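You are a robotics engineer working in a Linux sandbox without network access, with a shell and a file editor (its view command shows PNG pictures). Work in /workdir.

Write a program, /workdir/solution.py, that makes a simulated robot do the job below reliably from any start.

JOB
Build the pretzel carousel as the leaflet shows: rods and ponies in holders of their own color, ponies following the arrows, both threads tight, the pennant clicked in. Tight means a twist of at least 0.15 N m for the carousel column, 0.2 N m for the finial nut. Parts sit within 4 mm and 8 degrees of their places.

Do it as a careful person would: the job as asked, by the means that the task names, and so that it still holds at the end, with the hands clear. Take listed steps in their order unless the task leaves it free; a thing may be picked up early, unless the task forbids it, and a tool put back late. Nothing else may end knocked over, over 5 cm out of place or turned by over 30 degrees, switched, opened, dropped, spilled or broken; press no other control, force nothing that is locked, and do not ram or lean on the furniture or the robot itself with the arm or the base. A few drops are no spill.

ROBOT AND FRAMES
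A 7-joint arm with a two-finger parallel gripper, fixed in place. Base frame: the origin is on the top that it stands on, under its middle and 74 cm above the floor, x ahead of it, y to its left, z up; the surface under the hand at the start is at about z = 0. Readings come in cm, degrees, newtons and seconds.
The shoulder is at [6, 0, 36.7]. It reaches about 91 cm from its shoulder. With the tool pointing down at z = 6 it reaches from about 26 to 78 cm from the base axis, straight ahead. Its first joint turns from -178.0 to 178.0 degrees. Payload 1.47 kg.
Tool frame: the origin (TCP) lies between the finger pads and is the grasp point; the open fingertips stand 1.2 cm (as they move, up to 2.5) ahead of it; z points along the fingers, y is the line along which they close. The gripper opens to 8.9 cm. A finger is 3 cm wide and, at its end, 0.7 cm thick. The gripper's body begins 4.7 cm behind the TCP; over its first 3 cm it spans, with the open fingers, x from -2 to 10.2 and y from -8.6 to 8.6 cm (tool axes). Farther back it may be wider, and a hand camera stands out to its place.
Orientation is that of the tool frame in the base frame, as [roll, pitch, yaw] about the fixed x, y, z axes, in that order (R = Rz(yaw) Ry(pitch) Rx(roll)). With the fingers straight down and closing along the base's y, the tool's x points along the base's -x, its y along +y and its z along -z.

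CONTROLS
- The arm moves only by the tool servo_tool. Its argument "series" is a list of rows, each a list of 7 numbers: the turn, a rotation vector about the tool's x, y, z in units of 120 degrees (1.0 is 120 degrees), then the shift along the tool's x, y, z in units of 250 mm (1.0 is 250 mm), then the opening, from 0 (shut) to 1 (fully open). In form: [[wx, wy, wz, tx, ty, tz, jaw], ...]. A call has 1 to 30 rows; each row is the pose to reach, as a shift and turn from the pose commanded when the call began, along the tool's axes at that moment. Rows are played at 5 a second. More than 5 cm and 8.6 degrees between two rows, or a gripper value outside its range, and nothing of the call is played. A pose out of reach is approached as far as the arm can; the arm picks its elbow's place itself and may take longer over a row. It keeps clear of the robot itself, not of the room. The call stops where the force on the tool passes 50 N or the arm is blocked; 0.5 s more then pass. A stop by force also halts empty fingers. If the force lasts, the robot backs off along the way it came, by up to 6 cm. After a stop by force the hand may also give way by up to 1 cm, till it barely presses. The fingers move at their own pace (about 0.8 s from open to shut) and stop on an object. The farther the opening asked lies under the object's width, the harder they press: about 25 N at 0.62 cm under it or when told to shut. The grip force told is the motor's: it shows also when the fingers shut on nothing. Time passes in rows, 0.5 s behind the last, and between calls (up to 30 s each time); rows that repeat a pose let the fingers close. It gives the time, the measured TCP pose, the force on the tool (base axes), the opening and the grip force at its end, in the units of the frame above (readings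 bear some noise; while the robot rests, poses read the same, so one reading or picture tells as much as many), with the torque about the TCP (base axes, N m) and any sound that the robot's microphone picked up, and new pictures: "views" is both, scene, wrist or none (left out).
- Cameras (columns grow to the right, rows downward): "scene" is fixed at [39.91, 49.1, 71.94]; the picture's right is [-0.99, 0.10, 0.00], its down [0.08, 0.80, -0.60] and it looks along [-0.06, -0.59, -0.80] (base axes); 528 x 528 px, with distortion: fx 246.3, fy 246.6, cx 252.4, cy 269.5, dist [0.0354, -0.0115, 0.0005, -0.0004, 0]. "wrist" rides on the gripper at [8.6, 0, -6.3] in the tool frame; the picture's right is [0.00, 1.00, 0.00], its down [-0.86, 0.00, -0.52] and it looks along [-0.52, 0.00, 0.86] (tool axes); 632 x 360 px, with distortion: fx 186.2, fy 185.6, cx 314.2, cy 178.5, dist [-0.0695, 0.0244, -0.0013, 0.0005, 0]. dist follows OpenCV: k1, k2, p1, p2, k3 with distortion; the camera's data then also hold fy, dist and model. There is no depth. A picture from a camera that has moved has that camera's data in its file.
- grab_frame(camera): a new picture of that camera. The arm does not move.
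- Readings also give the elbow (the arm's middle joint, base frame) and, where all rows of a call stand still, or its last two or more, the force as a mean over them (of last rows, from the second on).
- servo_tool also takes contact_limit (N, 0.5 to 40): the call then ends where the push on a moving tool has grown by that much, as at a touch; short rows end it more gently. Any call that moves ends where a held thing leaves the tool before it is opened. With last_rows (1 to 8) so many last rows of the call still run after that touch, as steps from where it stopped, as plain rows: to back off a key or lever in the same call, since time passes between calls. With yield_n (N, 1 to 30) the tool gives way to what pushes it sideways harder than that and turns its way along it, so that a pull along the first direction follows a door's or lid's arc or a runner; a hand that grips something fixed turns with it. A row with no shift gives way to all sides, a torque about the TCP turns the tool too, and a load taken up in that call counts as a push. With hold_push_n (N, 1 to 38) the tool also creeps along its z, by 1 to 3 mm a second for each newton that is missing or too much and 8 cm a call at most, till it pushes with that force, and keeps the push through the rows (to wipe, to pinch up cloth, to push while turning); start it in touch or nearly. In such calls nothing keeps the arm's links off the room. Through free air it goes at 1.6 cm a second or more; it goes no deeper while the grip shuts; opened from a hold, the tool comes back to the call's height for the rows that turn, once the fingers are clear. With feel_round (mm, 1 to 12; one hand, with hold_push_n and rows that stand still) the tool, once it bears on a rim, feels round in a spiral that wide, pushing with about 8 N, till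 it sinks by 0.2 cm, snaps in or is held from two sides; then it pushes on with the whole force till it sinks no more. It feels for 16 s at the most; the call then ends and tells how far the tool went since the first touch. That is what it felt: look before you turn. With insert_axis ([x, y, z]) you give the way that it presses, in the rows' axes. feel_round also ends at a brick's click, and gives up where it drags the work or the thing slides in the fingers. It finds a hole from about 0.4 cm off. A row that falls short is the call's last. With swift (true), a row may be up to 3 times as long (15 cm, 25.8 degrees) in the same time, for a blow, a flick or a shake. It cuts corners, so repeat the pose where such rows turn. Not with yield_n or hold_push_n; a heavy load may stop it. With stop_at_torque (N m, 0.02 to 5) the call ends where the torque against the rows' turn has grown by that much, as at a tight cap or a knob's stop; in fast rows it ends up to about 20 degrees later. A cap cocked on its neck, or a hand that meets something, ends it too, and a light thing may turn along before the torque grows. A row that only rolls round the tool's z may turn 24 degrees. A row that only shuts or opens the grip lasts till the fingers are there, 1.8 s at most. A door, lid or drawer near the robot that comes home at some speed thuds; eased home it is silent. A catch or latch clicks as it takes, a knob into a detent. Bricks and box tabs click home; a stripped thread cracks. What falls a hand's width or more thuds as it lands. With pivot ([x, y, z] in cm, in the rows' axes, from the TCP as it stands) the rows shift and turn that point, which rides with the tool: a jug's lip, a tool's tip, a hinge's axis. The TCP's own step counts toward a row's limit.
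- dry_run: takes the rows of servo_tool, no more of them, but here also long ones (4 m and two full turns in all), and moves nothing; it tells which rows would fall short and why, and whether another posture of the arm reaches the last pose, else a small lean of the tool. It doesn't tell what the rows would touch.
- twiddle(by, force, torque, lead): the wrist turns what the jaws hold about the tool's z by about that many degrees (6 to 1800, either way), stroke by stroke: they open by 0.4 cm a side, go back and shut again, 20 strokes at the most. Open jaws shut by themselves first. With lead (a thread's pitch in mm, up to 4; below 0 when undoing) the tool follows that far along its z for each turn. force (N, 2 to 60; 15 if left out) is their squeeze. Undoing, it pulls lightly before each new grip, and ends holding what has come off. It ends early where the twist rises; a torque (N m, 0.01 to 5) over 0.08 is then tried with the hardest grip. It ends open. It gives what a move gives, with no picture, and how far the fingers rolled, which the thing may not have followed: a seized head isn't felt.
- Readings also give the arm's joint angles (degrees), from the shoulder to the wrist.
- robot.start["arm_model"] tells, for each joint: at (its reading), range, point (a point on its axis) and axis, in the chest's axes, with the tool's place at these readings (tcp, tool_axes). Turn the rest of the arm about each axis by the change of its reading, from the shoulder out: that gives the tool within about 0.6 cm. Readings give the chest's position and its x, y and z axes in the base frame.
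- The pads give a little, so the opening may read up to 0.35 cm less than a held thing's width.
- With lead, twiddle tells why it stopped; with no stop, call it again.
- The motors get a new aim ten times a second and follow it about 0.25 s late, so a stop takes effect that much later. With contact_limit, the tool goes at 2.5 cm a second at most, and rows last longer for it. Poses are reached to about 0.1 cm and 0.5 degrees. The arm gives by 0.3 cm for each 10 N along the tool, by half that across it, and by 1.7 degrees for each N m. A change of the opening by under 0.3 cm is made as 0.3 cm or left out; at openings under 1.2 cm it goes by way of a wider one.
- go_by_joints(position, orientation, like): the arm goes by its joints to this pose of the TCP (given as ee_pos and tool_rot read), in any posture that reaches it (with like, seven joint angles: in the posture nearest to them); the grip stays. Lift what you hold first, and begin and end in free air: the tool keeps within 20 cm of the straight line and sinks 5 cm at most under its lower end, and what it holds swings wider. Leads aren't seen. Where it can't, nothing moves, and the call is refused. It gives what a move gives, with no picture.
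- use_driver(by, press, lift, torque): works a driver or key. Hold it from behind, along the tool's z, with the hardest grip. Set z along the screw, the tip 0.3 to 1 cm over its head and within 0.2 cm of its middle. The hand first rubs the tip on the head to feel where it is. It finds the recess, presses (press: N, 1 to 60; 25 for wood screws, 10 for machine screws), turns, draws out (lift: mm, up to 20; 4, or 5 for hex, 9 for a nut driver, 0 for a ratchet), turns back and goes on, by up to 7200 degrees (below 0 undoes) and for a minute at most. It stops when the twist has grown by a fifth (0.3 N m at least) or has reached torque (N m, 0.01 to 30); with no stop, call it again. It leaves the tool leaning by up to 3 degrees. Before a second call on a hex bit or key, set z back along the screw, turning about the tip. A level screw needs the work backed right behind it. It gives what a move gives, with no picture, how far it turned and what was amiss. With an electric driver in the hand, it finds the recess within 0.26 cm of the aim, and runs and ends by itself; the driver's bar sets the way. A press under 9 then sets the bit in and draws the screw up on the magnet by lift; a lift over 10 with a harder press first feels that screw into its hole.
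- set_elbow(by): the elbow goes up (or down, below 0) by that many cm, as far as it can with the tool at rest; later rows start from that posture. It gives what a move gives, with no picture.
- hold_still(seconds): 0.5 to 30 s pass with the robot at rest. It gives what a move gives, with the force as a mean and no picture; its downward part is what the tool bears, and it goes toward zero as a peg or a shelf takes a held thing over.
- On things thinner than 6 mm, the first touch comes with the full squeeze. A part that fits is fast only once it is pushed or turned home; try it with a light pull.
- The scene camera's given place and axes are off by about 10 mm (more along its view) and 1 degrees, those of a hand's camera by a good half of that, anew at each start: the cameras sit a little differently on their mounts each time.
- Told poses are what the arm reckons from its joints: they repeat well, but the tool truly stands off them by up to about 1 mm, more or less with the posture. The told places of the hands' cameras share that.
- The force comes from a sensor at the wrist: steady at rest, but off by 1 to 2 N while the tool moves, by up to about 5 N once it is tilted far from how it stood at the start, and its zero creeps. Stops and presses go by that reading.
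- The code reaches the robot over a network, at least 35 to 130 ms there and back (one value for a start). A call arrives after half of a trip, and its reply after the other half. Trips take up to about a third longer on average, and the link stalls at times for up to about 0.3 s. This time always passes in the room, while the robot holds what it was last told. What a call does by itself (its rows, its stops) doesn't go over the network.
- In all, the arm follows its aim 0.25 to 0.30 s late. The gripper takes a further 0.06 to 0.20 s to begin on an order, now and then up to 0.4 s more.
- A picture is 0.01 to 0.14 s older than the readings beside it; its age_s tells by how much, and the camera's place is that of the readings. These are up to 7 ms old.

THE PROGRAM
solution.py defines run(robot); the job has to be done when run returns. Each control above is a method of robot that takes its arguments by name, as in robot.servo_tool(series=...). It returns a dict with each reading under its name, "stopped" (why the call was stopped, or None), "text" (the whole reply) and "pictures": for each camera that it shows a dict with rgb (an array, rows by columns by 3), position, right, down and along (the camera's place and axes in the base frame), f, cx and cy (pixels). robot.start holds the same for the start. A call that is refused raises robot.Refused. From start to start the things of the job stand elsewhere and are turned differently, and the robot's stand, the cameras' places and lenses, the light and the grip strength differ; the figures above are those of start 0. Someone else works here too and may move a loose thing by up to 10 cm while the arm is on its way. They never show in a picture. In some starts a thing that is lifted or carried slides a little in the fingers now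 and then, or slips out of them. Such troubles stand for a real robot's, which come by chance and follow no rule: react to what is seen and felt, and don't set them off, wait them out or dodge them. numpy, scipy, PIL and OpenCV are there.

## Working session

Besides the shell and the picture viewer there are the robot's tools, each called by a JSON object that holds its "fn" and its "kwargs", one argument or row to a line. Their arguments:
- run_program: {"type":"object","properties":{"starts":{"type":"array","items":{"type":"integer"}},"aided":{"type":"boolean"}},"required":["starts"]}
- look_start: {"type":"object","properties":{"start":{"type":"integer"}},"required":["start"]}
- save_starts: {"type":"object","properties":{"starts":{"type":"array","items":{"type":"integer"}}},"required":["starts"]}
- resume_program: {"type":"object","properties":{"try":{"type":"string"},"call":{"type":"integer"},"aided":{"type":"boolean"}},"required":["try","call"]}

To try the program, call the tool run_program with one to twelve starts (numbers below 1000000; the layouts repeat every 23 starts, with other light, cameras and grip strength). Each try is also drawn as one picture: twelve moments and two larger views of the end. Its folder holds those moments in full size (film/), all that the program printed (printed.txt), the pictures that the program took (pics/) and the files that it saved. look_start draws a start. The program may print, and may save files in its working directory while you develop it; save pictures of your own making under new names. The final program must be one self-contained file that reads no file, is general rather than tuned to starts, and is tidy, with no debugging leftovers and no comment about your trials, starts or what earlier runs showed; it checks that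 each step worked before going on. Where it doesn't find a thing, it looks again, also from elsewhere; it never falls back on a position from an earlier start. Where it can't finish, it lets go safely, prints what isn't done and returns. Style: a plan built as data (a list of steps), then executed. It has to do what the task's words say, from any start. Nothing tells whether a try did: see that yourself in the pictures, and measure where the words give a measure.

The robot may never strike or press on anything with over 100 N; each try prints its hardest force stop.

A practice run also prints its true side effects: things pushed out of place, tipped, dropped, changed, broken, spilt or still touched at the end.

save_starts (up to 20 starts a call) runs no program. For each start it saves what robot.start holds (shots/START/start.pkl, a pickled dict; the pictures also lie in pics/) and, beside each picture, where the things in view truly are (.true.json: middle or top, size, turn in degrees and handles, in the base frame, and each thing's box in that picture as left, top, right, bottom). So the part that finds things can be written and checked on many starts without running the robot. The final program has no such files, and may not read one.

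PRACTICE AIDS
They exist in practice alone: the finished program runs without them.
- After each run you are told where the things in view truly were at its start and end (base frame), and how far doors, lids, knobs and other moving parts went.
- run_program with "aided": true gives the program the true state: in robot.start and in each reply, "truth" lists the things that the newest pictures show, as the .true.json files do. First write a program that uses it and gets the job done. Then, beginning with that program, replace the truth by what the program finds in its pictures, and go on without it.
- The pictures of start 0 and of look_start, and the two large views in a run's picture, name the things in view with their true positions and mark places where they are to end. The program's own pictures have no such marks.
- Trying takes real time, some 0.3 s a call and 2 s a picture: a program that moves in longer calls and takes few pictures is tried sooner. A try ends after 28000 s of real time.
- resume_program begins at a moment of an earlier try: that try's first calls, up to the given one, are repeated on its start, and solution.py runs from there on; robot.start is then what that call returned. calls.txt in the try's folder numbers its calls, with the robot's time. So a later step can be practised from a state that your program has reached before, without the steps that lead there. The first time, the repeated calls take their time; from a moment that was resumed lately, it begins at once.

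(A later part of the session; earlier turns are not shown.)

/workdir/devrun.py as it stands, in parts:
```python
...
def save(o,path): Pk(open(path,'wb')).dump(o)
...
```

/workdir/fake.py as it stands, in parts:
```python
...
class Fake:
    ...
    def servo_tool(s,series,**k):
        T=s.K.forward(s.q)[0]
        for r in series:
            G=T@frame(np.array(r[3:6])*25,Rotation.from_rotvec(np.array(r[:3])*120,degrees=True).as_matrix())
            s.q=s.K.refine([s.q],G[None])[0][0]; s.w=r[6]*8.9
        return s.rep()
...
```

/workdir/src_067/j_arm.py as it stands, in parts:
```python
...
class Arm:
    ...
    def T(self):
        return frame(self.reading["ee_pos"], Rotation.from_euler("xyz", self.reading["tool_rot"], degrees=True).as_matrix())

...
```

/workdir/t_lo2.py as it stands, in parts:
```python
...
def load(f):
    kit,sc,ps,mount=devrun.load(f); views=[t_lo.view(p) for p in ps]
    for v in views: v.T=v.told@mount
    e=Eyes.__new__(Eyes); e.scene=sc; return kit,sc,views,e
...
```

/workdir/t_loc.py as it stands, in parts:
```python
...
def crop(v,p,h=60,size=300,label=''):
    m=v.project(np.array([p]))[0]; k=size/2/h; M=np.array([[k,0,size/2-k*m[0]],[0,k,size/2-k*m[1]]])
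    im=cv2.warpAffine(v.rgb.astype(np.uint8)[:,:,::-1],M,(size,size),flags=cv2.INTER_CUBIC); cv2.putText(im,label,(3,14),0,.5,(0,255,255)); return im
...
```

View /workdir/runs/067_start1080/film.png

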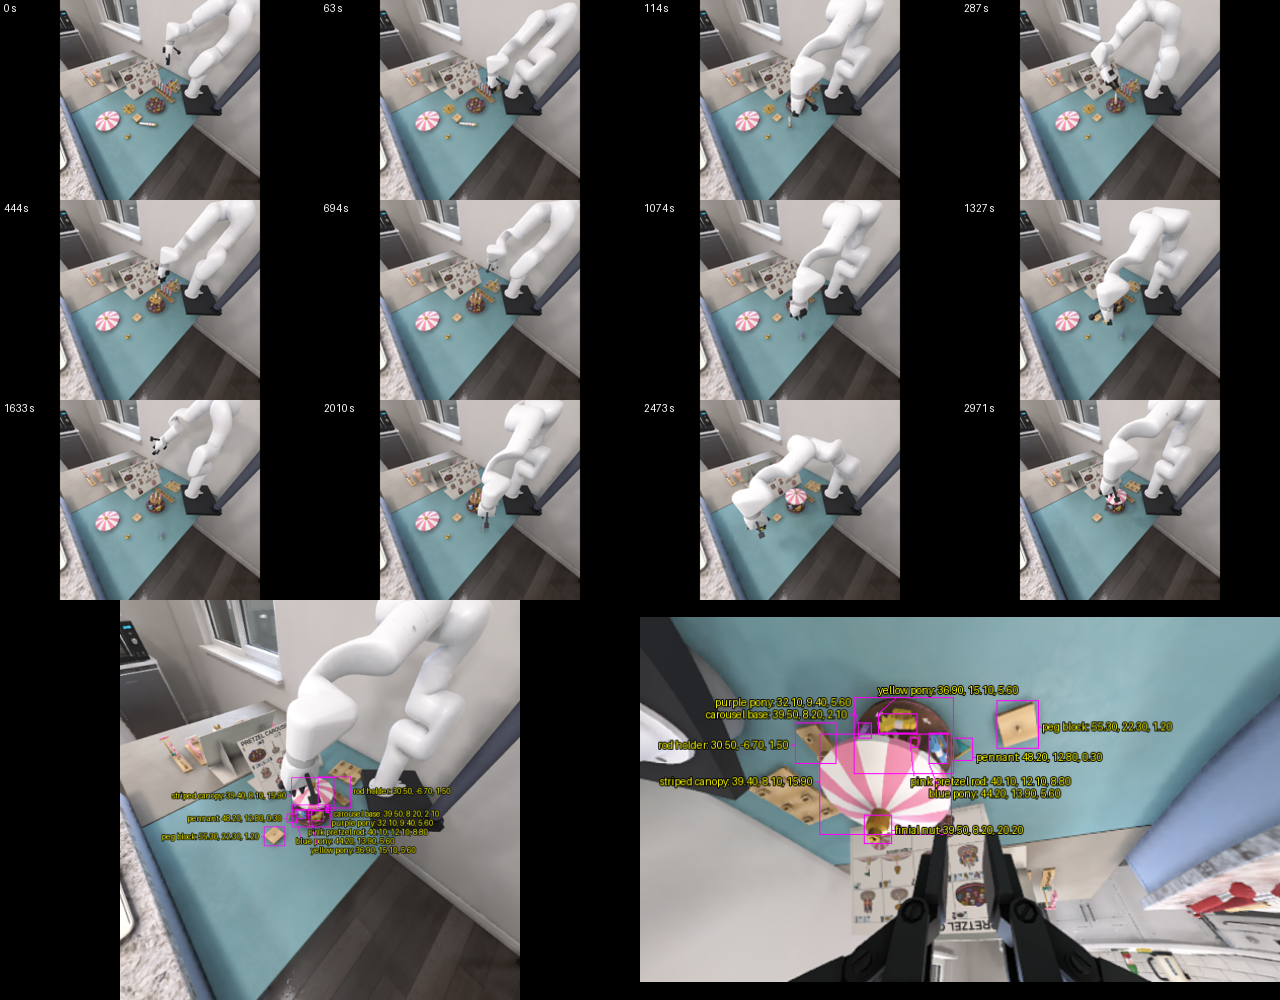

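```bash
cd /workdir && cat src/n_hands.py
```

```text
# ---------------------------------------------------------------- taking and putting

TOUCH = 3.0
BUMP = 7.0
NUDGES = [(0, 0, 0), (0.13, 0, 0), (-0.13, 0, 0), (0, 0.13, 0), (0, -0.13, 0), (0.24, 0, 0), (-0.24, 0, 0)]


class Hands:
    """Takes things and puts them in their seats, by sight and by touch."""

    def __init__(self, eyes, planner):
        self.eyes, self.planner, self.mover, self.arm = eyes, planner, eyes.mover, eyes.arm
        self.grip, self.misses, self.last_aim, self.way_back = Grip(np.eye(4), 0, 0), 0, np.eye(4), []

    def checked(self, goal):
        """The goal, provided it is near enough to the one that was planned for."""
        if norm((goal - self.last_aim)[:3, 3]) > 1.2 or turn_between(goal, self.last_aim) > 9:
            raise Trouble("things don't stand as planned")
        return goal

    def come_down(self, stance, aim):
        """Follows a stance's path down to its gate, toward the tool pose that aim() makes out; gives that pose."""
        tool, gate, clear = stance.path
        self.last_aim = tool
        if not self.mover.go(clear, stance.posture):
            raise NoWay("there is no free way")
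        lift, out = (gate - tool)[:3, 3], (clear - gate)[:3, 3]
        self.way_back = [clear[:3, 3]]
        for offset in (lift + out * np.clip((3.5 - lift[2]) / norm(out), 0, 1), lift):
            goal = self.checked(aim())
            self.mover.approach(shifted(goal, offset), goal, BUMP)
            if norm((self.arm.T - shifted(goal, offset))[:3, 3]) > 1.2:
                raise Trouble("something is in the way")
        self.way_back.insert(0, goal[:3, 3] + lift)
        return goal

    def withdraw(self):
        """Goes back the way the hand came; where the arm is in its own way, with the elbow set anew."""
        while self.way_back:
            goal = frame(self.way_back.pop(0), self.arm.asked[:3, :3])
            for rise in (0, 0, 6, -12):
                if rise:
                    with contextlib.suppress(Trouble):
                        self.arm.call("set_elbow", self.arm.asked, by=rise)
                if self.arm.slide(goal, 1.2) or self.arm.reading["stopped"]:
                    break

    def enclose(self, thing, grip, stance):
        """Brings the open fingers round a thing."""
        def aim():
            self.eyes.track(thing, [self.eyes.look()])
            return thing.T @ grip.pose

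        self.arm.set_jaws(grip.opening)
        goal = self.come_down(stance, aim)
        if not self.arm.slide(goal, 0.4, contact_limit=TOUCH + 1) and norm((self.arm.T - goal)[:3, 3]) > 0.25 + grip.brush:
            raise Trouble(f"the fingers don't get round the {thing}", thing)
        self.grip = grip

    def holds(self):
        return abs(self.arm.width - self.grip.width) < 0.45 and self.arm.reading["gripper_force"] > 3

    def shut(self, thing):
        self.arm.set_jaws(self.grip.width - thing.shape.squeeze)
        if not self.holds():
            raise Missing(thing)

    def take(self, thing, grip, stance):
        self.enclose(thing, grip, stance)
        unloaded = self.arm.force[2]
        self.shut(thing)
        gripped = self.arm.T
        if thing.host and thing.host.shape is TRAY:
            self.arm.slide(frame(self.way_back[0], self.arm.asked[:3, :3]), 1.2)
            if unloaded - self.arm.force[2] > 1.15:
                self.arm.slide(gripped, 0.4, contact_limit=BUMP)
                raise Trouble(f"the {thing} is stuck in the {thing.host}", thing)
        off = untwist(inv(gripped) @ thing.T @ grip.pose) * (1, 0, 1, 0, 1, 0)
        thing.put(twist(off) @ inv(grip.pose) @ flat(0, 0, grip.swivel), self.arm, thing.rest)
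        self.misses = 0
        self.withdraw()
        self.check_hold(thing)

    def check_hold(self, thing):
        if not self.holds():
            raise Missing(thing)

    def height_over(self, goal):
        return (self.arm.T - goal)[2, 3]

    def touch_down(self, thing, goal, depth):
        """Goes down till the held thing bears; tells whether that is near the goal."""
        for push, pace in ((TOUCH, 0.1 if thing.shape is PONY else 0.25), (TOUCH + 1, 0.1)):
            if self.arm.slide(shifted(goal, -UP), pace, contact_limit=push):
                raise Trouble(f"nothing bears the {thing}")
            self.check_hold(thing)
            if self.height_over(goal) < depth / 2:
                return True
        return False

    def poke_round(self, thing, aim, seat):
        """Lifts the held thing off the rim and tries places close by; tells whether it went in."""
        for nudge in NUDGES:
            self.arm.slide(shifted(self.arm.asked, 0.5 * UP))
            target = shifted(self.checked(aim()), seat_pose(seat)[:3, :3] @ nudge)
            self.arm.slide(shifted(target, max(self.height_over(target), seat.depth + 0.3) * UP), contact_limit=BUMP)
            if self.touch_down(thing, target, seat.depth):
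                return True
        return False

    def rock(self, thing, angle):
        """Eases the held thing a little and tips it about its foot, in the plane of the pads."""
        foot = frame(thing.T[:3, 3], self.arm.T[:3, :3])
        tipped = foot @ frame(R=rot("y", angle)) @ inv(foot) @ self.arm.T
        self.arm.slide(shifted(tipped, 0.1 * UP), turn=2, contact_limit=BUMP)

    def feel_round(self, thing, aim, seat):
        """Rubs the held thing round on the rim; tells whether it went in, though it may have slid in the fingers.
        The pennant may stand askew between the pads and jam, so it is also tried tipped both ways. Where it drops off
        the outside of its narrow rim, its foot stood farther to that side than it seemed."""
        goal, start = aim(), self.arm.T
        for angle in (0, 5, -10):
            if angle and thing.shape is PENNANT:
                self.rock(thing, angle)
            before = self.arm.T
            self.arm.play([np.zeros(6)] * 3, hold_push_n=5, feel_round=4, insert_axis=(-self.arm.T[2, :3]).tolist())
            self.check_hold(thing)
            went, too_low = (self.arm.T - before)[:2, 3], self.height_over(start) < -1.15 or self.height_over(goal) < -0.5
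            if thing.shape is PENNANT and too_low and norm(went) > 0.25:
                thing.local = inv(self.arm.T) @ shifted(thing.T, polar(0.4, heading(went)))
                return False
            if self.height_over(goal) < (1.8 if thing.shape in SLIM and self.arm.reading["stopped"] else seat.depth / 2):
                return True
        return False

    def lower(self, thing, seat, stance):
        """Lets the held thing down till it bears in the seat; gives its turn there."""
        turn = min(seat.turns, key=lambda turn: turn_between(seat_pose(seat, turn) @ inv(thing.local), stance.path[0]))

        def goal():
            return seat_pose(seat, turn) @ inv(thing.local)

        def aim():
            self.check_hold(thing)
            views = [self.eyes.look()]
            self.eyes.track_in_hand(thing, views)
            if seat.host and seat.host.shape in CARRIERS:
                self.eyes.track(seat.host, views, seat_pose(seat)[:3, 3])
            return shifted(goal(), self.eyes.hole_offset(seat, views))

        if seat.host and thing.shape in (GUIDE, CANOPY):
            self.eyes.track(seat.host, self.eyes.views_of(seat.host.T[:3, 3], 38, lean=0))
        self.come_down(stance, aim)
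        if not self.touch_down(thing, goal(), seat.depth) and self.height_over(aim()) > (seat.depth / 2 if seat.host else 2.5):
            search = self.poke_round if thing.shape is PONY else self.feel_round
            if not (seat.host and search(thing, aim, seat)):
                raise Trouble(f"the {thing} doesn't go in", seat.host)
        return turn

    def let_go(self, thing, seat, turn):
        thing.settle(seat, turn)
        self.arm.set_jaws(self.grip.opening)
        self.withdraw()

    def lay_down(self, thing):
        """Lays the held thing on the bare table, however it is held."""
        if not self.mover.go_to_any(self.planner.lay_downs(thing, self.mover.riders(), self.arm.joints), ESCAPES):
            raise NoWay(f"there is no place for the {thing}")
        self.last_aim, self.way_back = self.arm.T, [self.arm.T[:3, 3] + 2 * UP]
        self.release_below()

    def release_below(self):
        """Goes straight down till the hand or its load bears, lets go there and withdraws."""
        self.arm.slide(shifted(self.arm.T, -self.arm.T[2, 3] * UP), 0.4, contact_limit=TOUCH)
        self.arm.slide(shifted(self.arm.T, (0.15 if self.holds() else 1.5) * UP))
        self.arm.set_jaws(self.grip.opening)
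        for thing in self.arm.guests[:]:
            thing.lay(thing.T)
        self.withdraw()

    def plan_put_down(self, thing, seat):
        return self.planner.put_down(thing, self.grip._replace(pose=inv(thing.local)), seat, self.arm.joints, self.misses)

    def bring(self, thing, seat):
        """Takes a thing to its seat, by way of other places where it needs a new grip. Ends with it still held."""
        self.set_aside(keep=thing)
        for _ in range(6):
            if thing.held:
                move = self.plan_put_down(thing, seat)
            else:
                move = self.planner.next_move(thing, seat, self.arm.joints) or self.planner.snatch(thing, self.arm.joints)
                if not move:
                    break
                self.take(thing, move.grip, move.stances[0])
            if move and move.seat is seat:
                return self.lower(thing, seat, move.stances[-1])
            self.put_away(thing, move)
        raise NoWay(f"no grip serves for the {thing}", None if thing.host else thing)

    def put_away(self, thing, move):
        """Puts the held thing into the move's seat, or on the table where there is none; there it is looked at anew."""
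        if move and move.seat:
            self.let_go(thing, move.seat, self.lower(thing, move.seat, move.stances[-1]))
        else:
            self.lay_down(thing)
        if not thing.host:
            self.eyes.locate(thing, [])

    def set_aside(self, keep=None):
        """Frees the hand of what it holds."""
        for thing in [thing for thing in self.arm.guests if thing is not keep]:
            self.put_away(thing, self.plan_put_down(thing, None))

    def back_out(self):
        """Breaks off what the hand was at; gives the thing that has left it, if one has."""
        dropped = None if self.holds() else next(iter(self.arm.guests), None)
        if self.arm.asked_width < self.grip.width and (dropped or not self.arm.guests):
            self.arm.set_jaws(self.grip.opening)
        if not dropped:
            self.planner.failed.append(self.last_aim)
            self.misses += 1
        self.withdraw()
        return dropped

    def press(self, force, most, done=lambda: False):
        """Pushes straight down, bit by bit, till done, or till the force or the longest way is reached."""
        start, zero = self.arm.T, self.arm.force[2]
        step = np.r_[-0.1 * start[2, :3], np.zeros(3)]
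        for _ in range(25):
            if done() or self.arm.force[2] - zero > force or (start - self.arm.T)[2, 3] > most:
                break
            self.arm.play([step, step])

    def wrench(self, thing, enough):
        """Turns the enclosed thing clockwise about its axis till the twist is enough; gives the twist that was felt."""
        def twist_now():
            lever = (self.arm.T - thing.T)[:3, 3] / 100
            return self.arm.reading["torque"][2] + np.cross(lever, self.arm.force)[2]

        def twist_at_rest():
            self.arm.play([np.zeros(6)])
            return twist_now()

        zero, felt = np.mean([twist_at_rest() for _ in range(4)]), [0.0, 0.0]
        self.shut(thing)
        start = shifted(self.arm.T, -0.1 * UP)
        for pose in self.planner.sweep(thing, start, self.arm.joints, self.grip.opening):
            self.arm.slide(pose, turn=1.6)
            felt.append(twist_now() - zero)
            if sorted(felt)[-2] > enough:
                break
        self.arm.set_jaws(self.grip.opening)
        self.arm.slide(shifted(start, 0.1 * UP))
        return sorted(felt)[-2]
```

```bash
cd /workdir && grep -n "twiddle\|feel_round\|left the" runs/067_start1080/calls.txt | cut -c1-230 | tail -22; tail -3 runs/067_start1080/calls.txt | cut -c1-200; ls runs/067_start1080/pics | sort -n | tail -4
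```

```text
81:81 210.4 s twiddle
82:82 253.1 s twiddle
1250:1250 2546.4 s twiddle
1251:1251 2607.2 s twiddle
1252:1252 2640.8 s twiddle
1420 2965.7 s go_by_joints
1421 2965.8 s grab_frame
1422 2970.8 s go_by_joints
1493_wrist.json
1493_wrist.png
1495_wrist.json
1495_wrist.png
```

```bash
cd /workdir && cat src/m_plan.py; grep -n -i "pennant" src/*.py | grep -v "^src/n_hands\|^src/q_job" | cut -c1-190
```

```text
# ---------------------------------------------------------------- choosing grips

# 'path' runs from the tool's pose at the thing by way of the gate, where the load is free, into the open.
Stance = collections.namedtuple("Stance", "path posture turn")
Move = collections.namedtuple("Move", "cost grip seat stances")

# Costs: of a move that needs no second thought, of a new grip, of shifting the base, of a step that can't be done.
EASY, REGRIP, SHIFT, NO_WAY = 8.0, 4.0, 3.0, 100.0
HOVER = 4.5


def awkwardness(T, shoulder):
    """How far a place is from the handiest distance to the arm."""
    return abs(norm((T[:3, 3] - shoulder)[:2]) - 45)


class Stances:
    """The ways to hold a thing at one place, by grip and turn. They are worked out only as far as they matter."""

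    def __init__(self, planner, thing, grips, seat=None, near=None):
        self.motion, self.thing = planner.motion, thing
        self.blocks = planner.scene.obstacles(thing.family())
        self.lift = (seat or thing.seat or Seat(None, None)).lift
        self.spins = bool(seat and seat.spins)
        places = [(turn, seat_pose(seat, turn)) for turn in seat.turns] if seat else [(0, thing.T)]
        known, self.ways = {}, []
        self.index = np.zeros((len(grips), len(places)), int)
        for (i, grip), (j, (turn, T)) in itertools.product(enumerate(grips), enumerate(places)):
            key = (grip.opening, *np.round((T @ grip.pose)[:3].ravel() + 1e-4, 2))
            if key not in known:
                known[key] = len(self.ways)
                self.ways.append((grip, T))
            self.index[i, j] = known[key]
        self.turns = [turn for turn, _ in places]
        tools = [T @ grip.pose for grip, T in self.ways]
        self.postures = [sorted(((strain + planner.mistrust(tool) + (0 if near is None else norm(q - near) / 150), q)
                                 for strain, q in options), key=first)
                         for tool, options in zip(tools, self.motion.postures(tools))]
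        self.cost = np.array([options[0][0] if options else np.inf for options in self.postures])
        self.cramp, self.paths = {}, {}

    def work_out(self, k):
        """Takes way k one stage further; tells whether it was already worked out in full."""
        if k in self.paths:
            return True
        if k not in self.cramp:
            self.cramp[k] = self.crampedness(*self.ways[k])
        else:
            path = self.way_out(*self.ways[k], self.postures[k][0][1])
            if path:
                self.paths[k] = path
            else:
                del self.postures[k][0]
        self.cost[k] = self.postures[k][0][0] + self.cramp[k] if self.postures[k] else np.inf
        return False

    def crampedness(self, grip, T):
        tool, own = T @ grip.pose, self.thing.shape.blocks.moved(T)
        fingers = moved_balls(tool, np.r_[finger_balls(grip.opening), finger_balls(grip.width)])
        palm = np.r_[palm_balls(grip.opening), palm_balls(grip.width)]
        finger_gap, palm_gap = self.blocks.gap(fingers), self.blocks.gap(moved_balls(tool, palm))
        if self.spins:
            palm_gap = min(self.blocks.gap(moved_balls(tool @ flat(0, 0, turn), palm)) for turn in range(0, 360, 20)) - 0.6
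        palm_gap = min(palm_gap, own.gap(moved_balls(tool, palm)) + 0.2)
        if finger_gap < 0.1 - grip.brush or palm_gap < 0.4 * self.motion.caution:
            return np.inf
        return 30 * max(0, 0.1 - finger_gap) + 2 * max(0, 1 - finger_gap / 0.6) + 2 * max(0, 1 - palm_gap / 1.5)

    def way_out(self, grip, T, q):
        """The path and its last posture, if it is free both for the open hand and for the loaded one.
        On a path that runs sideways, the open fingers have to keep well off the thing itself."""
        tool = T @ grip.pose
        load = moved_balls(inv(grip.pose), self.thing.shape.balls)
        empty, shut, loaded = hand_balls(grip.opening), hand_balls(grip.width), hand_balls(grip.width, load)
        own = self.thing.shape.blocks.moved(T)
        around = self.blocks + own
        up = T[:3, 2] if self.lift >= OUT_OF_GUIDE else UP
        rise = [shifted(tool, h * up) for h in np.linspace(0, self.lift, math.ceil(self.lift / 1.2) + 1)]
        outward = (tool[:3, 3] - self.motion.kin.shoulder) * (1, 1, 0)
        handier = outward / norm(outward) * np.sign(45 - norm(outward))

        def free(posture, riders, margin):
            return (self.motion.spare(posture, padded(empty, margin), around) > 0
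                    and self.motion.spare(posture, padded(riders, margin), self.blocks) > 0)

        slants = [(climb * UP + aside * handier, 0.4) for climb, aside in ((0.8, 0.6), (0.6, 0.8))]
        for direction, leeway in [(UP, 0), (-tool[:3, 2], 0)] + slants:
            poses = rise + [shifted(rise[-1], s * direction) for s in np.arange(1.2, 20, 1.2)]
            passed = []
            for k, (pose, posture) in enumerate(zip(poses, self.motion.along(q, poses))):
                grazes = k >= len(rise) and own.gap(moved_balls(pose, finger_balls(grip.opening))) < leeway - grip.brush
                if grazes or not free(posture, loaded if k >= len(rise) else shut, 0.05 - grip.brush):
                    break
                passed.append((pose, posture))
                if lowest(pose, loaded) > CRUISE and k >= len(rise) and free(posture, loaded, TRAVEL_MARGIN):
                    break
            if len(passed) < len(rise):
                return None
            for pose, posture in passed[:len(rise) - 1:-1]:
                if free(posture, loaded, TRAVEL_MARGIN):
                    return [tool, rise[-1], pose], posture
        return None

    def best(self):
        """For each grip, its cheapest way so far."""
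        return self.index[np.arange(len(self.index)), self.cost[self.index].argmin(axis=1)]

    def joints(self, ways):
        return np.array([self.postures[k][0][1] if self.postures[k] else np.zeros(7) for k in ways])

    def stance(self, i, k):
        return Stance(*self.paths[k], self.turns[list(self.index[i]).index(k)])


def cheapest(grips, seat, *places):
    """The cheapest grip that serves at all the places, or None. A long swing between them counts against it."""
    while grips:
        ways = [place.best() for place in places]
        total = np.array([grip.cost for grip in grips]) + sum(place.cost[k] for place, k in zip(places, ways))
        swings = np.diff([place.joints(k) for place, k in zip(places, ways)], axis=0)
        i = int(np.argmin(total + np.linalg.norm(swings, axis=2).sum(axis=0) / 90))
        if not np.isfinite(total[i]):
            break
        if all(place.work_out(k[i]) for place, k in zip(places, ways)):
            return Move(total[i], grips[i], seat, [place.stance(i, k[i]) for place, k in zip(places, ways)])
    return None


def suited(grips, seat):
    """The grips that serve at a seat: where the thing is to be spun, only those along its axis."""
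    return [grip for grip in grips if grip.pose[2, 2] < -0.998 or not seat.spins]


class Planner:
    """Chooses how to take a thing to its seat, if need be by way of another place."""

    def __init__(self, motion, scene):
        self.motion, self.scene, self.failed = motion, scene, []

    def mistrust(self, tool):
        """Extra cost for a tool pose like one that has led to trouble."""
        return 2 * sum(norm((tool - other)[:3, 3]) < 2 and turn_between(tool, other) < 12 for other in self.failed) ** 2

    def hold(self, thing, grips, seat=None, near=None):
        """How to hold a thing at a seat, or where it is."""
        return cheapest(grips, seat, Stances(self, thing, grips, seat, near))

    def at_seat(self, thing, seat, near=None):
        return self.hold(thing, suited(thing.shape.rests["upright"].grips, seat), seat, near)

    def sweep(self, thing, tool, q, opening):
        """The tool's poses as it turns clockwise about a thing's axis, as far as there is room for that."""
        axis, blocks, hand = frame(thing.T[:3, 3]), self.scene.obstacles([thing]), palm_balls(opening)
        poses = [axis @ flat(0, 0, -angle) @ inv(axis) @ tool for angle in range(0, 37, 3)]
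        postures, _ = self.motion.kin.refine([q] * len(poses), np.array(poses), range(7))
        room = np.array([self.motion.spare(posture, hand, blocks) for posture in postures])
        return poses[1:np.cumprod(room > min(0.6, room[0] - 0.3)).sum()]

    def hold_to_turn(self, thing, grips, near):
        """How to hold a thing where it is, with as much room as can be had for turning it."""
        def cost(move):
            (tool, _, _), posture, _ = move.stances[0]
            return move.cost - len(self.sweep(thing, tool, posture, move.grip.opening))

        return min(filter(None, (self.hold(thing, [grip], near=near) for grip in grips)), key=cost, default=None)

    def transfer(self, thing, seat, known, near=None):
        """How to take a thing straight to a seat. 'known' keeps the stances at both places for later calls."""
        grips, places = suited(thing.grips(), seat), []
        for place, T, joints in ((None, thing.T, near), (seat, seat_pose(seat, seat.turns[0]), None)):
            key = (thing.rest, len(grips), place is None, T.tobytes())
            known[key] = known.get(key) or Stances(self, thing, grips, place, joints)
            places.append(known[key])
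        return cheapest(grips, seat, *places)

    def stopovers(self, thing, rest):
        """Seats where a thing can be put down for a new grip; each way round counts as one where that matters."""
        shoulder, berths = self.motion.kin.shoulder, [seat for seat in thing.berths if seat.rest == rest]
        free = sorted(self.scene.vacant(berths, thing), key=lambda seat: awkwardness(seat_pose(seat), shoulder))
        if len(thing.shape.turns) == 1:
            free = [seat._replace(turns=(turn,)) for seat in free for turn in seat.turns if turn % 45 == 0]
        return free if berths else list(itertools.islice(self.scene.spots(thing, shoulder, rest), 4))

    def next_move(self, thing, seat, near=None):
        """The first move toward the seat, with a cost for the whole way; None if there is no way.
        On that way a thing may be stood up, and be put down elsewhere once as it lies and once as it stands."""
        known = {}

        def search(joints, may_shift):
            best = self.transfer(thing, seat, known, joints)
            for rest in ["upright"] * (thing.rest != "upright") + [thing.rest] * may_shift:
                stands_up = rest != thing.rest
                for stopover in self.stopovers(thing, rest):
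                    if best and best.cost < (EASY if best.seat is seat else EASY + REGRIP):
                        return best
                    move = self.transfer(thing, stopover, known, joints)
                    if not move or (best and move.cost + REGRIP >= best.cost):
                        continue
                    with in_thought([thing]):
                        thing.settle(stopover, move.stances[1].turn)
                        onward = search(None, stands_up)
                    if onward and (not best or onward.cost + REGRIP < best.cost):
                        best = move._replace(cost=max(move.cost, onward.cost) + REGRIP)
            return best

        hopeful = self.transfer(thing, seat, known, near) or (self.at_seat(thing, seat) and self.hold(thing, thing.grips()))
        return search(near, True) if hopeful else None

    def snatch(self, thing, near):
        """How to pick a loose thing up roughly where it lies askew, hemmed in or at a bad distance; the move has no seat."""
        handy = self.scene.roomy(thing) and awkwardness(thing.T, self.motion.kin.shoulder) < 18
        if thing.host or (thing.grips() and (len(thing.shape.rests) == 1 or handy)):
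            return None
        return self.hold(thing, [grip for grip in thing.shape.rough if (thing.T @ grip.pose)[2, 2] < -0.3], near=near)

    def put_down(self, thing, grip, seat, near, misses):
        """How to bring a thing that is in the hand to the seat, or else to a holder or the table. After every two
        misses one more of these is passed over; for a pony also the stalls, which are as tight as the slots."""
        choices = [[seat] if seat and suited([grip], seat) else [], self.stopovers(thing, "upright")]
        choices += [self.stopovers(thing, rest) for rest in thing.shape.rests if rest != "upright"]
        places = itertools.chain(*choices[misses // 2 * (1 + (thing.shape is PONY)):])
        return next(filter(None, (self.hold(thing, [grip], place, near) for place in places)), None)

    def lay_downs(self, thing, riders, near):
        """Tool poses and postures that hold a thing over the bare table as nearly at rest as they can, the best first."""
        name = list(thing.shape.rests)[-1]
        ups = np.array([rest.pose[2, :3] for key, rest in thing.shape.rests.items() if key != "upright"] or [UP])
        spots = itertools.islice(self.scene.spots(thing, self.motion.kin.shoulder, name), 0, 5, 2)
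        tools = [hand_pose(seat.pose[:3, 3], side, lean) @ frame(R=rot("x", roll))
                 for seat, side, lean, roll in itertools.product(spots, ROUND[::2], LEANS[:5], (0, -20, 20))]
        tools = [shifted(tool, (HOVER - lowest(tool, riders)) * UP) for tool in tools]
        options = [(strain + self.mistrust(tool) + norm(q - near) / 100 - 12 * max(ups @ (tool @ thing.local)[2, :3])
                    + 2 * lowest(tool @ thing.local, thing.shape.balls), tool, q)
                   for tool, postures in zip(tools, self.motion.postures(tools)) for strain, q in postures]
        return [option[1:] for option in sorted(options, key=first)]

    def toil(self, steps, seats_only=False, enough=np.inf):
        """How much harder than easy the steps would be, as the scene stands."""
        total = 0.0
        with in_thought([step.thing for step in steps]):
            for thing, seat in ((step.thing, step.seat) for step in steps):
                if total < enough and not seats_only:
                    move = self.next_move(thing, seat)
                    total += max(0, move.cost - EASY - REGRIP * (move.seat is not seat)) if move else NO_WAY
                elif total < enough and (seat.spins or thing.shape is PONY):
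                    move = self.at_seat(thing, seat)
                    total += max(0, move.cost - EASY / 2) if move else NO_WAY
                thing.settle(seat, seat.turns[0])
        return total

    def better_site(self, base, steps):
        """A seat for the base at which the steps are much easier than where it stands, or None."""
        bound = self.toil(steps, seats_only=True) - SHIFT
        sites = [Seat(None, base.T), *itertools.islice(self.scene.spots(base, self.motion.kin.shoulder, apart=5), 30)]
        ranked = []
        for turn, site in itertools.product((0, 20, -20, 10, -10, 30), sites):
            if bound > 0 and sum(cost < 1 for cost, _ in ranked) < 3:
                with in_thought([base]):
                    base.settle(site, turn)
                    ranked.append((self.toil(steps, True, min(bound, NO_WAY)), site._replace(turns=(turn,))))
        ranked = [site for cost, site in sorted(ranked, key=lambda rank: int(rank[0])) if cost < min(bound, NO_WAY)]
        best, least = None, self.toil(steps) - SHIFT if ranked else 0
        for site in itertools.islice((site for site in ranked if least > 0 and self.transfer(base, site, {})), 4):
            with in_thought([base]):
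                base.settle(site, site.turns[0])
                cost = self.toil(steps, enough=least)
            if cost < least:
                best, least = site, cost - SHIFT
        return best


src/f_shapes.py:198:def lying_pennant(side, point, width, sides):
src/f_shapes.py:204:PENNANT = Shape(
src/f_shapes.py:213:           **{name: lying_pennant(side, (1.62, 3.0), 3.7, (90, 270)) for name, side in FLANKS.items()}},
src/f_shapes.py:215:           for grip in lying_pennant(side, *pinch).grips])
src/f_shapes.py:217:PENNANT_PUSHES = [grip._replace(opening=0) for grip in pinches((0, 0, 4.9), 0, ROUND, (-15, 0, 15))]
src/f_shapes.py:221:PENNANT_SOCKET = flat(0, 11.8, 0, 1.27)
src/f_shapes.py:222:PENNANT_SAG = frame(R=rot("y", 7))
src/f_shapes.py:255:SLIM = (ROD, COLUMN, PENNANT)
src/l_eyes.py:259:        """Makes out which way the arrows, the ponies and the pennant point; tells whether all of it was plain."""
src/l_eyes.py:270:        pennant = kit.pennant
src/l_eyes.py:271:        hiders = STAND + bulk(self.scene.others([pennant, kit.rack]))
src/l_eyes.py:272:        cloth = apply(PENNANT_SAG, pennant.shape.spots[0][1])
src/l_eyes.py:273:        flags = {yaw: agreement("green", apply(seat_pose(pennant.seat, yaw), cloth), views, hiders)
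src/l_eyes.py:276:        pennant.local = pennant.seat.pose @ flat(0, 0, yaw) @ PENNANT_SAG
src/p_kit.py:32:        socket = Seat(self.rack, PENNANT_SOCKET, ROUND, 1.8, 1.0)
src/p_kit.py:33:        self.pennant = Thing("pennant", PENNANT, None, [socket]).settle(socket)
src/p_kit.py:59:            Step(9, "click_in", kit.pennant, on_column(20.6, 1.8, 0.6)),
```

```bash
cd /workdir && sed -n '1252,1422p' runs/067_start1080/calls.txt | awk '{printf "%s:%s:%s  ", $1, $2, substr($4,1,5)}'; echo; ls runs/067_start1080/pics | grep wrist.png | sort -n | tail -60 | tr '\n' ' '; sed -n 195,225p src/f_shapes.py
```

```text
1252:2640.8:twidd  1253:2642.1:servo  1254:2645.6:servo  1255:2646.4:servo  1256:2647.2:servo  1257:2648.0:servo  1258:2648.8:servo  1259:2650.0:servo  1260:2651.2:servo  1261:2652.5:servo  1262:2653.7:servo  1263:2654.9:servo  1264:2655.9:servo  1265:2657.1:servo  1266:2658.3:servo  1267:2659.7:servo  1268:2662.4:servo  1269:2665.5:go_by  1270:2667.7:go_by  1271:2669.2:go_by  1272:2670.7:go_by  1273:2672.9:go_by  1274:2674.3:go_by  1275:2675.7:go_by  1276:2675.8:grab_  1277:2678.3:servo  1278:2679.9:servo  1279:2681.5:servo  1280:2683.1:servo  1281:2684.8:servo  1282:2685.8:servo  1283:2685.9:grab_  1284:2687.4:servo  1285:2689.3:servo  1286:2691.0:servo  1287:2692.2:servo  1288:2695.2:servo  1289:2697.7:go_by  1290:2700.2:go_by  1291:2702.9:go_by  1292:2704.8:go_by  1293:2706.6:go_by  1294:2706.6:grab_  1295:2708.3:servo  1296:2708.4:grab_  1297:2710.0:servo  1298:2712.6:servo  1299:2713.6:servo  1300:2714.7:servo  1301:2715.7:servo  1302:2716.7:servo  1303:2717.7:servo  1304:2718.7:servo  1305:2720.1:servo  1306:2721.7:servo  1307:2725.6:go_by  1308:2725.6:grab_  1309:2727.7:go_by  1310:2729.5:go_by  1311:2729.6:grab_  1312:2731.7:go_by  1313:2733.6:go_by  1314:2733.6:grab_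  1315:2740.2:go_by  1316:2740.3:grab_  1317:2742.0:servo  1318:2742.0:grab_  1319:2743.6:servo  1320:2746.3:servo  1321:2747.3:servo  1322:2748.4:servo  1323:2749.4:servo  1324:2750.4:servo  1325:2751.4:servo  1326:2752.4:servo  1327:2753.4:servo  1328:2754.4:servo  1329:2755.8:servo  1330:2757.4:servo  1331:2762.3:go_by  1332:2762.4:grab_  1333:2764.5:go_by  1334:2766.5:go_by  1335:2766.6:grab_  1336:2768.8:go_by  1337:2770.6:go_by  1338:2770.7:grab_  1339:2779.9:go_by  1340:2782.1:go_by  1341:2783.6:go_by  1342:2784.8:servo  1343:2787.4:go_by  1344:2789.7:go_by  1345:2789.8:grab_  1346:2793.1:go_by  1347:2793.2:grab_  1348:2796.5:go_by  1349:2796.6:grab_  1350:2805.9:go_by  1351:2809.2:go_by  1352:2809.2:grab_  1353:2811.8:go_by  1354:2814.1:go_by  1355:2814.2:grab_  1356:2816.5:go_by  1357:2816.6:grab_  1358:2825.2:go_by  1359:2828.1:go_by  1360:2828.2:grab_  1361:2830.7:go_by  1362:2832.9:go_by  1363:2833.1:grab_  1364:2835.4:go_by  1365:2835.4:grab_  1366:2844.1:go_by  1367:2847.0:go_by  1368:2847.0:grab_  1369:2849.6:go_by  1370:2851.8:go_by  1371:2851.8:grab_  1372:2854.1:go_by  1373:2854.1:grab_  1374:2862.7:go_by  1375:2865.6:go_by  1376:2865.7:grab_  1377:2868.2:go_by  1378:2870.5:go_by  1379:2870.5:grab_  1380:2872.8:go_by  1381:2872.8:grab_  1382:2881.1:go_by  1383:2884.0:go_by  1384:2884.1:grab_  1385:2886.6:go_by  1386:2888.9:go_by  1387:2888.9:grab_  1388:2891.2:go_by  1389:2891.3:grab_  1390:2899.6:go_by  1391:2902.6:go_by  1392:2902.6:grab_  1393:2905.1:go_by  1394:2907.3:go_by  1395:2907.4:grab_  1396:2909.8:go_by  1397:2909.8:grab_  1398:2918.3:go_by  1399:2921.2:go_by  1400:2921.3:grab_  1401:2923.8:go_by  1402:2926.0:go_by  1403:2926.1:grab_  1404:2928.4:go_by  1405:2928.7:grab_  1406:2937.1:go_by  1407:2940.0:go_by  1408:2940.1:grab_  1409:2942.7:go_by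  1410:2944.9:go_by  1411:2944.9:grab_  1412:2947.2:go_by  1413:2947.2:grab_  1414:2955.6:go_by  1415:2958.5:go_by  1416:2958.5:grab_  1417:2961.1:go_by  1418:2963.3:go_by  1419:2963.3:grab_  1420:2965.7:go_by  1421:2965.8:grab_  1422:2970.8:go_by  
1249_wrist.png 1256_wrist.png 1263_wrist.png 1265_wrist.png 1267_wrist.png 1269_wrist.png 1271_wrist.png 1273_wrist.png 1278_wrist.png 1280_wrist.png 1287_wrist.png 1290_wrist.png 1292_wrist.png 1300_wrist.png 1304_wrist.png 1306_wrist.png 1315_wrist.png 1317_wrist.png 1347_wrist.png 1354_wrist.png 1365_wrist.png 1367_wrist.png 1379_wrist.png 1382_wrist.png 1385_wrist.png 1387_wrist.png 1389_wrist.png 1404_wrist.png 1407_wrist.png 1410_wrist.png 1418_wrist.png 1420_wrist.png 1422_wrist.png 1425_wrist.png 1428_wrist.png 1430_wrist.png 1433_wrist.png 1436_wrist.png 1438_wrist.png 1441_wrist.png 1444_wrist.png 1446_wrist.png 1449_wrist.png 1452_wrist.png 1454_wrist.png 1457_wrist.png 1460_wrist.png 1463_wrist.png 1466_wrist.png 1469_wrist.png 1471_wrist.png 1474_wrist.png 1477_wrist.png 1479_wrist.png 1482_wrist.png 1485_wrist.png 1487_wrist.png 1490_wrist.png 1493_wrist.png 1495_wrist.png            "lying": rest(pinches((2.1, 0, 0.12), 2.7, (0, 180), (-45, 45)), on_its_side(1.38))})


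def lying_pennant(side, point, width, sides):
    """The rest on one of its flanks; it is so flat that the fingers may have to brush the table."""
    grips = pinches((point[0], point[1] * side, 0.1), width, sides)
    return rest([grip._replace(brush=0.3) for grip in grips], on_its_flank(0.27, side))


PENNANT = Shape(
    [Lathe([(0, 0), (0.27, 0), (0.27, 4.45), (0, 4.45)], pitch=0.2),
     Prism([(0.27, 2.15), (3.5, 3.0), (0.27, 4.2)], -0.17, 0.17, EDGEWISE, 0.2, (1, -1))],
    cylinder(0.27, 0, 4.45) + box(0.3, 1.7, -0.15, 0.15, 2.45, 3.8) + box(1.7, 3.1, -0.15, 0.15, 2.8, 3.3),
    [("green", [(0.6, 0, 2.6), (0.6, 0, 3.7), (1.6, 0, 3.1), (2.6, 0, 3.05)]), ("brass", on_axis(0.5, 1.3, 2.1, 3.6))],
    rests={"upright": rest([grip._replace(opening=opening, swivel=swivel)
                            for size, opening in ((0, 2.2), (35, 2.4), (35, 3.4), (55, 3.0), (55, 3.8), (55, 4.6))
                            for swivel in {size, -size}
                            for grip in pinches((0, 0, 2.0), 0.6, (swivel, swivel + 180), LEANS + (-38, 38), cost=size / 12)]),
           **{name: lying_pennant(side, (1.62, 3.0), 3.7, (90, 270)) for name, side in FLANKS.items()}},
    rough=[grip for side in FLANKS.values() for pinch in (((1.62, 3.0), 3.7, (90, 270)), ((0, 2.22), 4.45, (0, 180)))
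           for grip in lying_pennant(side, *pinch).grips])

PENNANT_PUSHES = [grip._replace(opening=0) for grip in pinches((0, 0, 4.9), 0, ROUND, (-15, 0, 15))]

SOCKETS = [flat(0, 7.6 - 3.8 * k, 0, 1.2) for k in range(6)]
PERCHES = [flat(0, 5.7 - 3.8 * k, yaw, 3.0) for k in range(5) for yaw in (0, 180)]
PENNANT_SOCKET = flat(0, 11.8, 0, 1.27)
PENNANT_SAG = frame(R=rot("y", 7))

RACK = Shape(
    [Prism([(-2.4, -13.25), (2.4, -13.25), (2.4, 13.75), (-2.4, 13.75)], 0, 1.2, pitch=0.6, faces=(1, -1))],
```

```bash
cd /workdir && cat > t_crop.py <<'EOF'
# t_crop.py run:start n1 n2 ... : crops round the fingers
import sys,json,numpy as np
from PIL import Image,ImageDraw
d='runs/%s_start%s'%tuple(sys.argv[1].split(':')); ns=sys.argv[2:]
W,H,Z=100,120,3.5
k=4
M=Image.new('RGB',(int(k*W*Z),int(((len(ns)+k-1)//k)*H*Z)))
for i,n in enumerate(ns):
    n='%03d'%int(n)
    im=Image.open(f'{d}/pics/{n}_wrist.png').convert('RGB').crop((316-W//2,250-H//2,316+W//2,250+H//2)).resize((int(W*Z),int(H*Z)),Image.LANCZOS).rotate(180)
    p=json.load(open(f'{d}/pics/{n}_wrist.json')); print(n,p['position'],np.round(p['along'],2),np.round(p['right'],2))
    ImageDraw.Draw(im).text((3,3),n,fill=(255,0,0)); M.paste(im,(int(i%k*W*Z),int(i//k*H*Z)))
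M.save('v/a.png')
EOF
python3 t_crop.py 067:1080 1347 1354 1365 1367 1379 1387 1389 1404
```

```text
1347 [16.74, -3.91, 27.46] [ 0.29  0.27 -0.92] [-0.67  0.74  0.  ]
1354 [16.51, -3.83, 17.08] [ 0.3   0.26 -0.92] [-0.65  0.76  0.  ]
1365 [43.51, 13.32, 39.23] [-0.18 -0.22 -0.96] [ 0.77 -0.64  0.  ]
1367 [43.57, 13.25, 37.37] [-0.18 -0.22 -0.96] [ 0.77 -0.64  0.  ]
1379 [36.59, -9.19, 31.65] [ 0.09  0.51 -0.86] [-0.98  0.17  0.  ]
1387 [38.7, 14.56, 39.31] [ 0.03 -0.28 -0.96] [ 0.99  0.1  -0.  ]
1389 [38.64, 14.73, 37.36] [ 0.03 -0.28 -0.96] [ 0.99  0.1  -0.  ]
1404 [36.43, -9.21, 31.71] [ 0.09  0.51 -0.86] [-0.98  0.18  0.  ]
```

View /workdir/v/a.png

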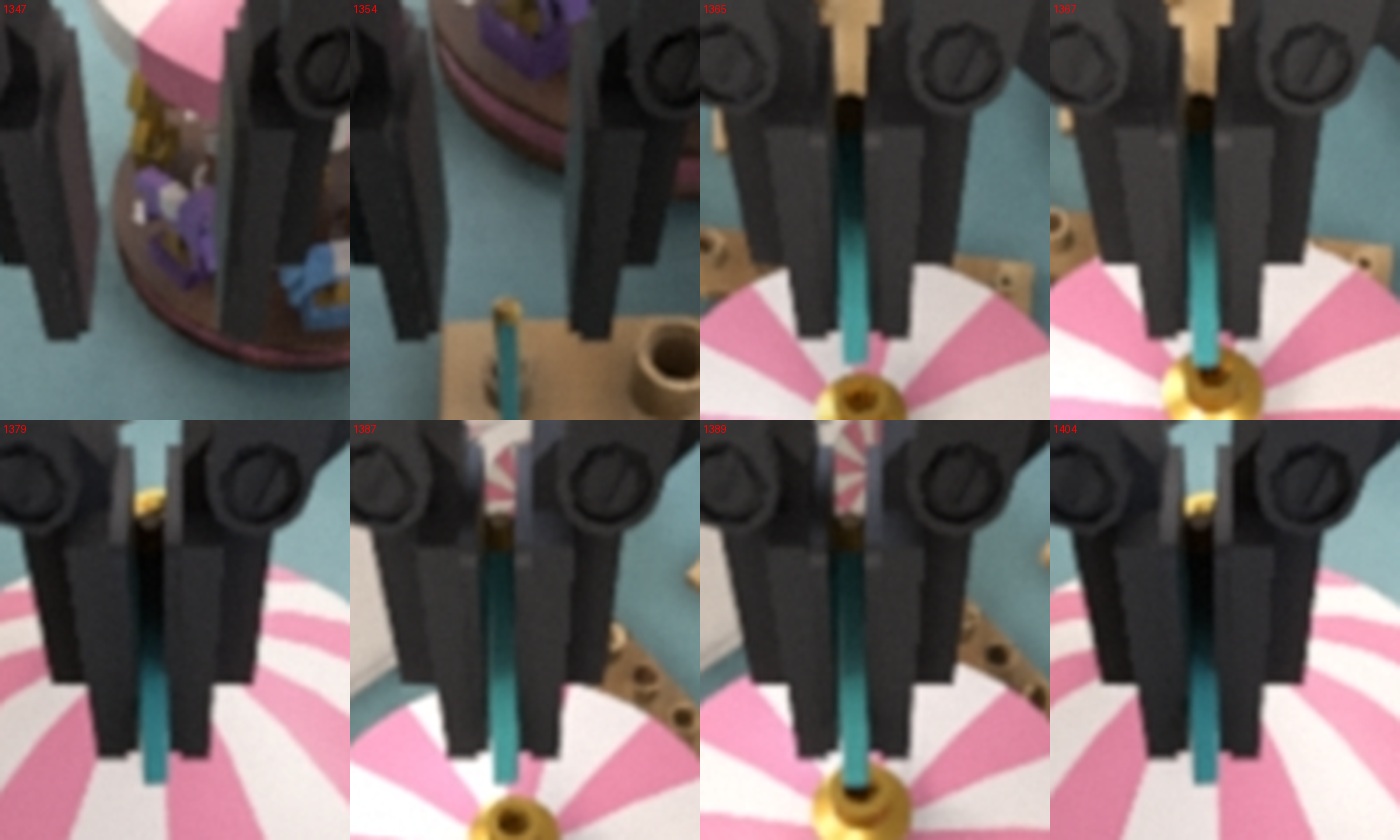

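```bash
cd /workdir && cat > solution.py <<'EOF'
import numpy as np
from scipy.spatial.transform import Rotation
def show(tag, r):
    t=[(x['name'],x.get('middle'),x.get('turn')) for x in r.get('truth',[]) if x['name'] in ('pennant','finial nut')] if isinstance(r.get('truth'),list) else r.get('truth')
    print(tag, r['ee_pos'], r['tool_rot'], r['contact_force'], r['gripper_width'], r['gripper_force'], r.get('stopped'), 'CLICK' if 'click' in r['text'] else '', t)
def run(robot):
    r=robot.start; show('start',r)
    R=Rotation.from_euler('xyz',r['tool_rot'],degrees=True).as_matrix()
    d=R.T@np.array([0,0,-0.1])/25
    for k in range(16):
        r=robot.servo_tool(series=[[0,0,0,*d,0.0]]*2, views='both' if k in (0,5,9,15) else 'none')
        show(k,r)
        if r['contact_force'][2]>30: break
EOF
cat src/j_arm.py
```

```text
# ---------------------------------------------------------------- the arm

class Arm:
    """The robot's controls in terms of frames, with the latest readings. It is the host of what it holds."""

    def __init__(self, robot):
        self.robot, self.reading, self.guests, self.clicks, self.arrived = robot, robot.start, [], 0, True
        self.asked, self.asked_width = self.T, min(robot.start["gripper_width"], FULL_OPENING)

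    @property
    def T(self):
        return frame(self.reading["ee_pos"], Rotation.from_euler("xyz", self.reading["tool_rot"], degrees=True).as_matrix())

    @property
    def joints(self):
        return np.array(self.reading["joint angles"], float)

    @property
    def width(self):
        return self.reading["gripper_width"]

    @property
    def force(self):
        return np.array(self.reading["contact_force"], float)

    def call(self, control, asked=None, **arguments):
        """Uses a control; 'asked' is the pose that it leaves commanded, where that is known."""
        try:
            self.reading = getattr(self.robot, control)(**arguments)
        except self.robot.Refused as refusal:
            raise Trouble(f"{control} was refused: {refusal}") from refusal
        there = asked is not None and norm((asked - self.T)[:3, 3]) < 0.4 and turn_between(asked, self.T) < 2
        self.arrived = there and not self.reading["stopped"]
        self.asked = asked if self.arrived else self.T
        for report in self.reading["text"].splitlines():
            self.clicks += report.startswith("heard") and ("snap" in report or "click" in report)
            if "leant on" in report or "passed its limit" in report:
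                print("warning:", report)
        return self.reading

    def play(self, rows, **options):
        """Plays rows of a shift (cm) and a turn (degrees) in the tool's frame; tells whether it got to their end."""
        series = [[*map(float, np.r_[row[3:] / 120, row[:3] / 25]), self.asked_width / FULL_OPENING] for row in rows]
        self.call("servo_tool", self.asked @ twist(rows[-1]), series=series, views="none", **options)
        return self.arrived

    def slide(self, goal, step=3.0, turn=6.0, **options):
        """Moves the tool straight to the goal; tells whether it got there without a stop."""
        for _ in range(6):
            way = untwist(inv(self.asked) @ goal)
            n = max(1, math.ceil(norm(way[:3]) / step), math.ceil(norm(way[3:]) / turn))
            rows = [way * k / n for k in range(1, min(n, 29) + 1)]
            if not self.play(rows + rows[-1:], **options):
                break
            if n <= 29:
                return True
        return False

    def roll(self, angle):
        """Turns the last joint by an angle, the long way round if need be."""
        self.play(np.linspace(np.zeros(6), (0, 0, 0, 0, 0, angle), 2 + int(abs(angle) / 13)))

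    def set_jaws(self, width):
        self.asked_width = min(max(width, 0.0), FULL_OPENING)
        self.play([np.zeros(6)])

    def swing(self, goal, posture):
        yaw = yaw_of(goal)
        R = rot("z", -yaw) @ goal[:3, :3]
        orientation = [heading((R[1, 1], -R[1, 2])), heading((R[0, 0], -R[2, 0])), yaw]
        self.call("go_by_joints", goal, position=goal[:3, 3].tolist(), orientation=orientation, like=posture.tolist())

    def picture(self, camera="wrist"):
        return self.robot.grab_frame(camera=camera)["pictures"][camera]
```

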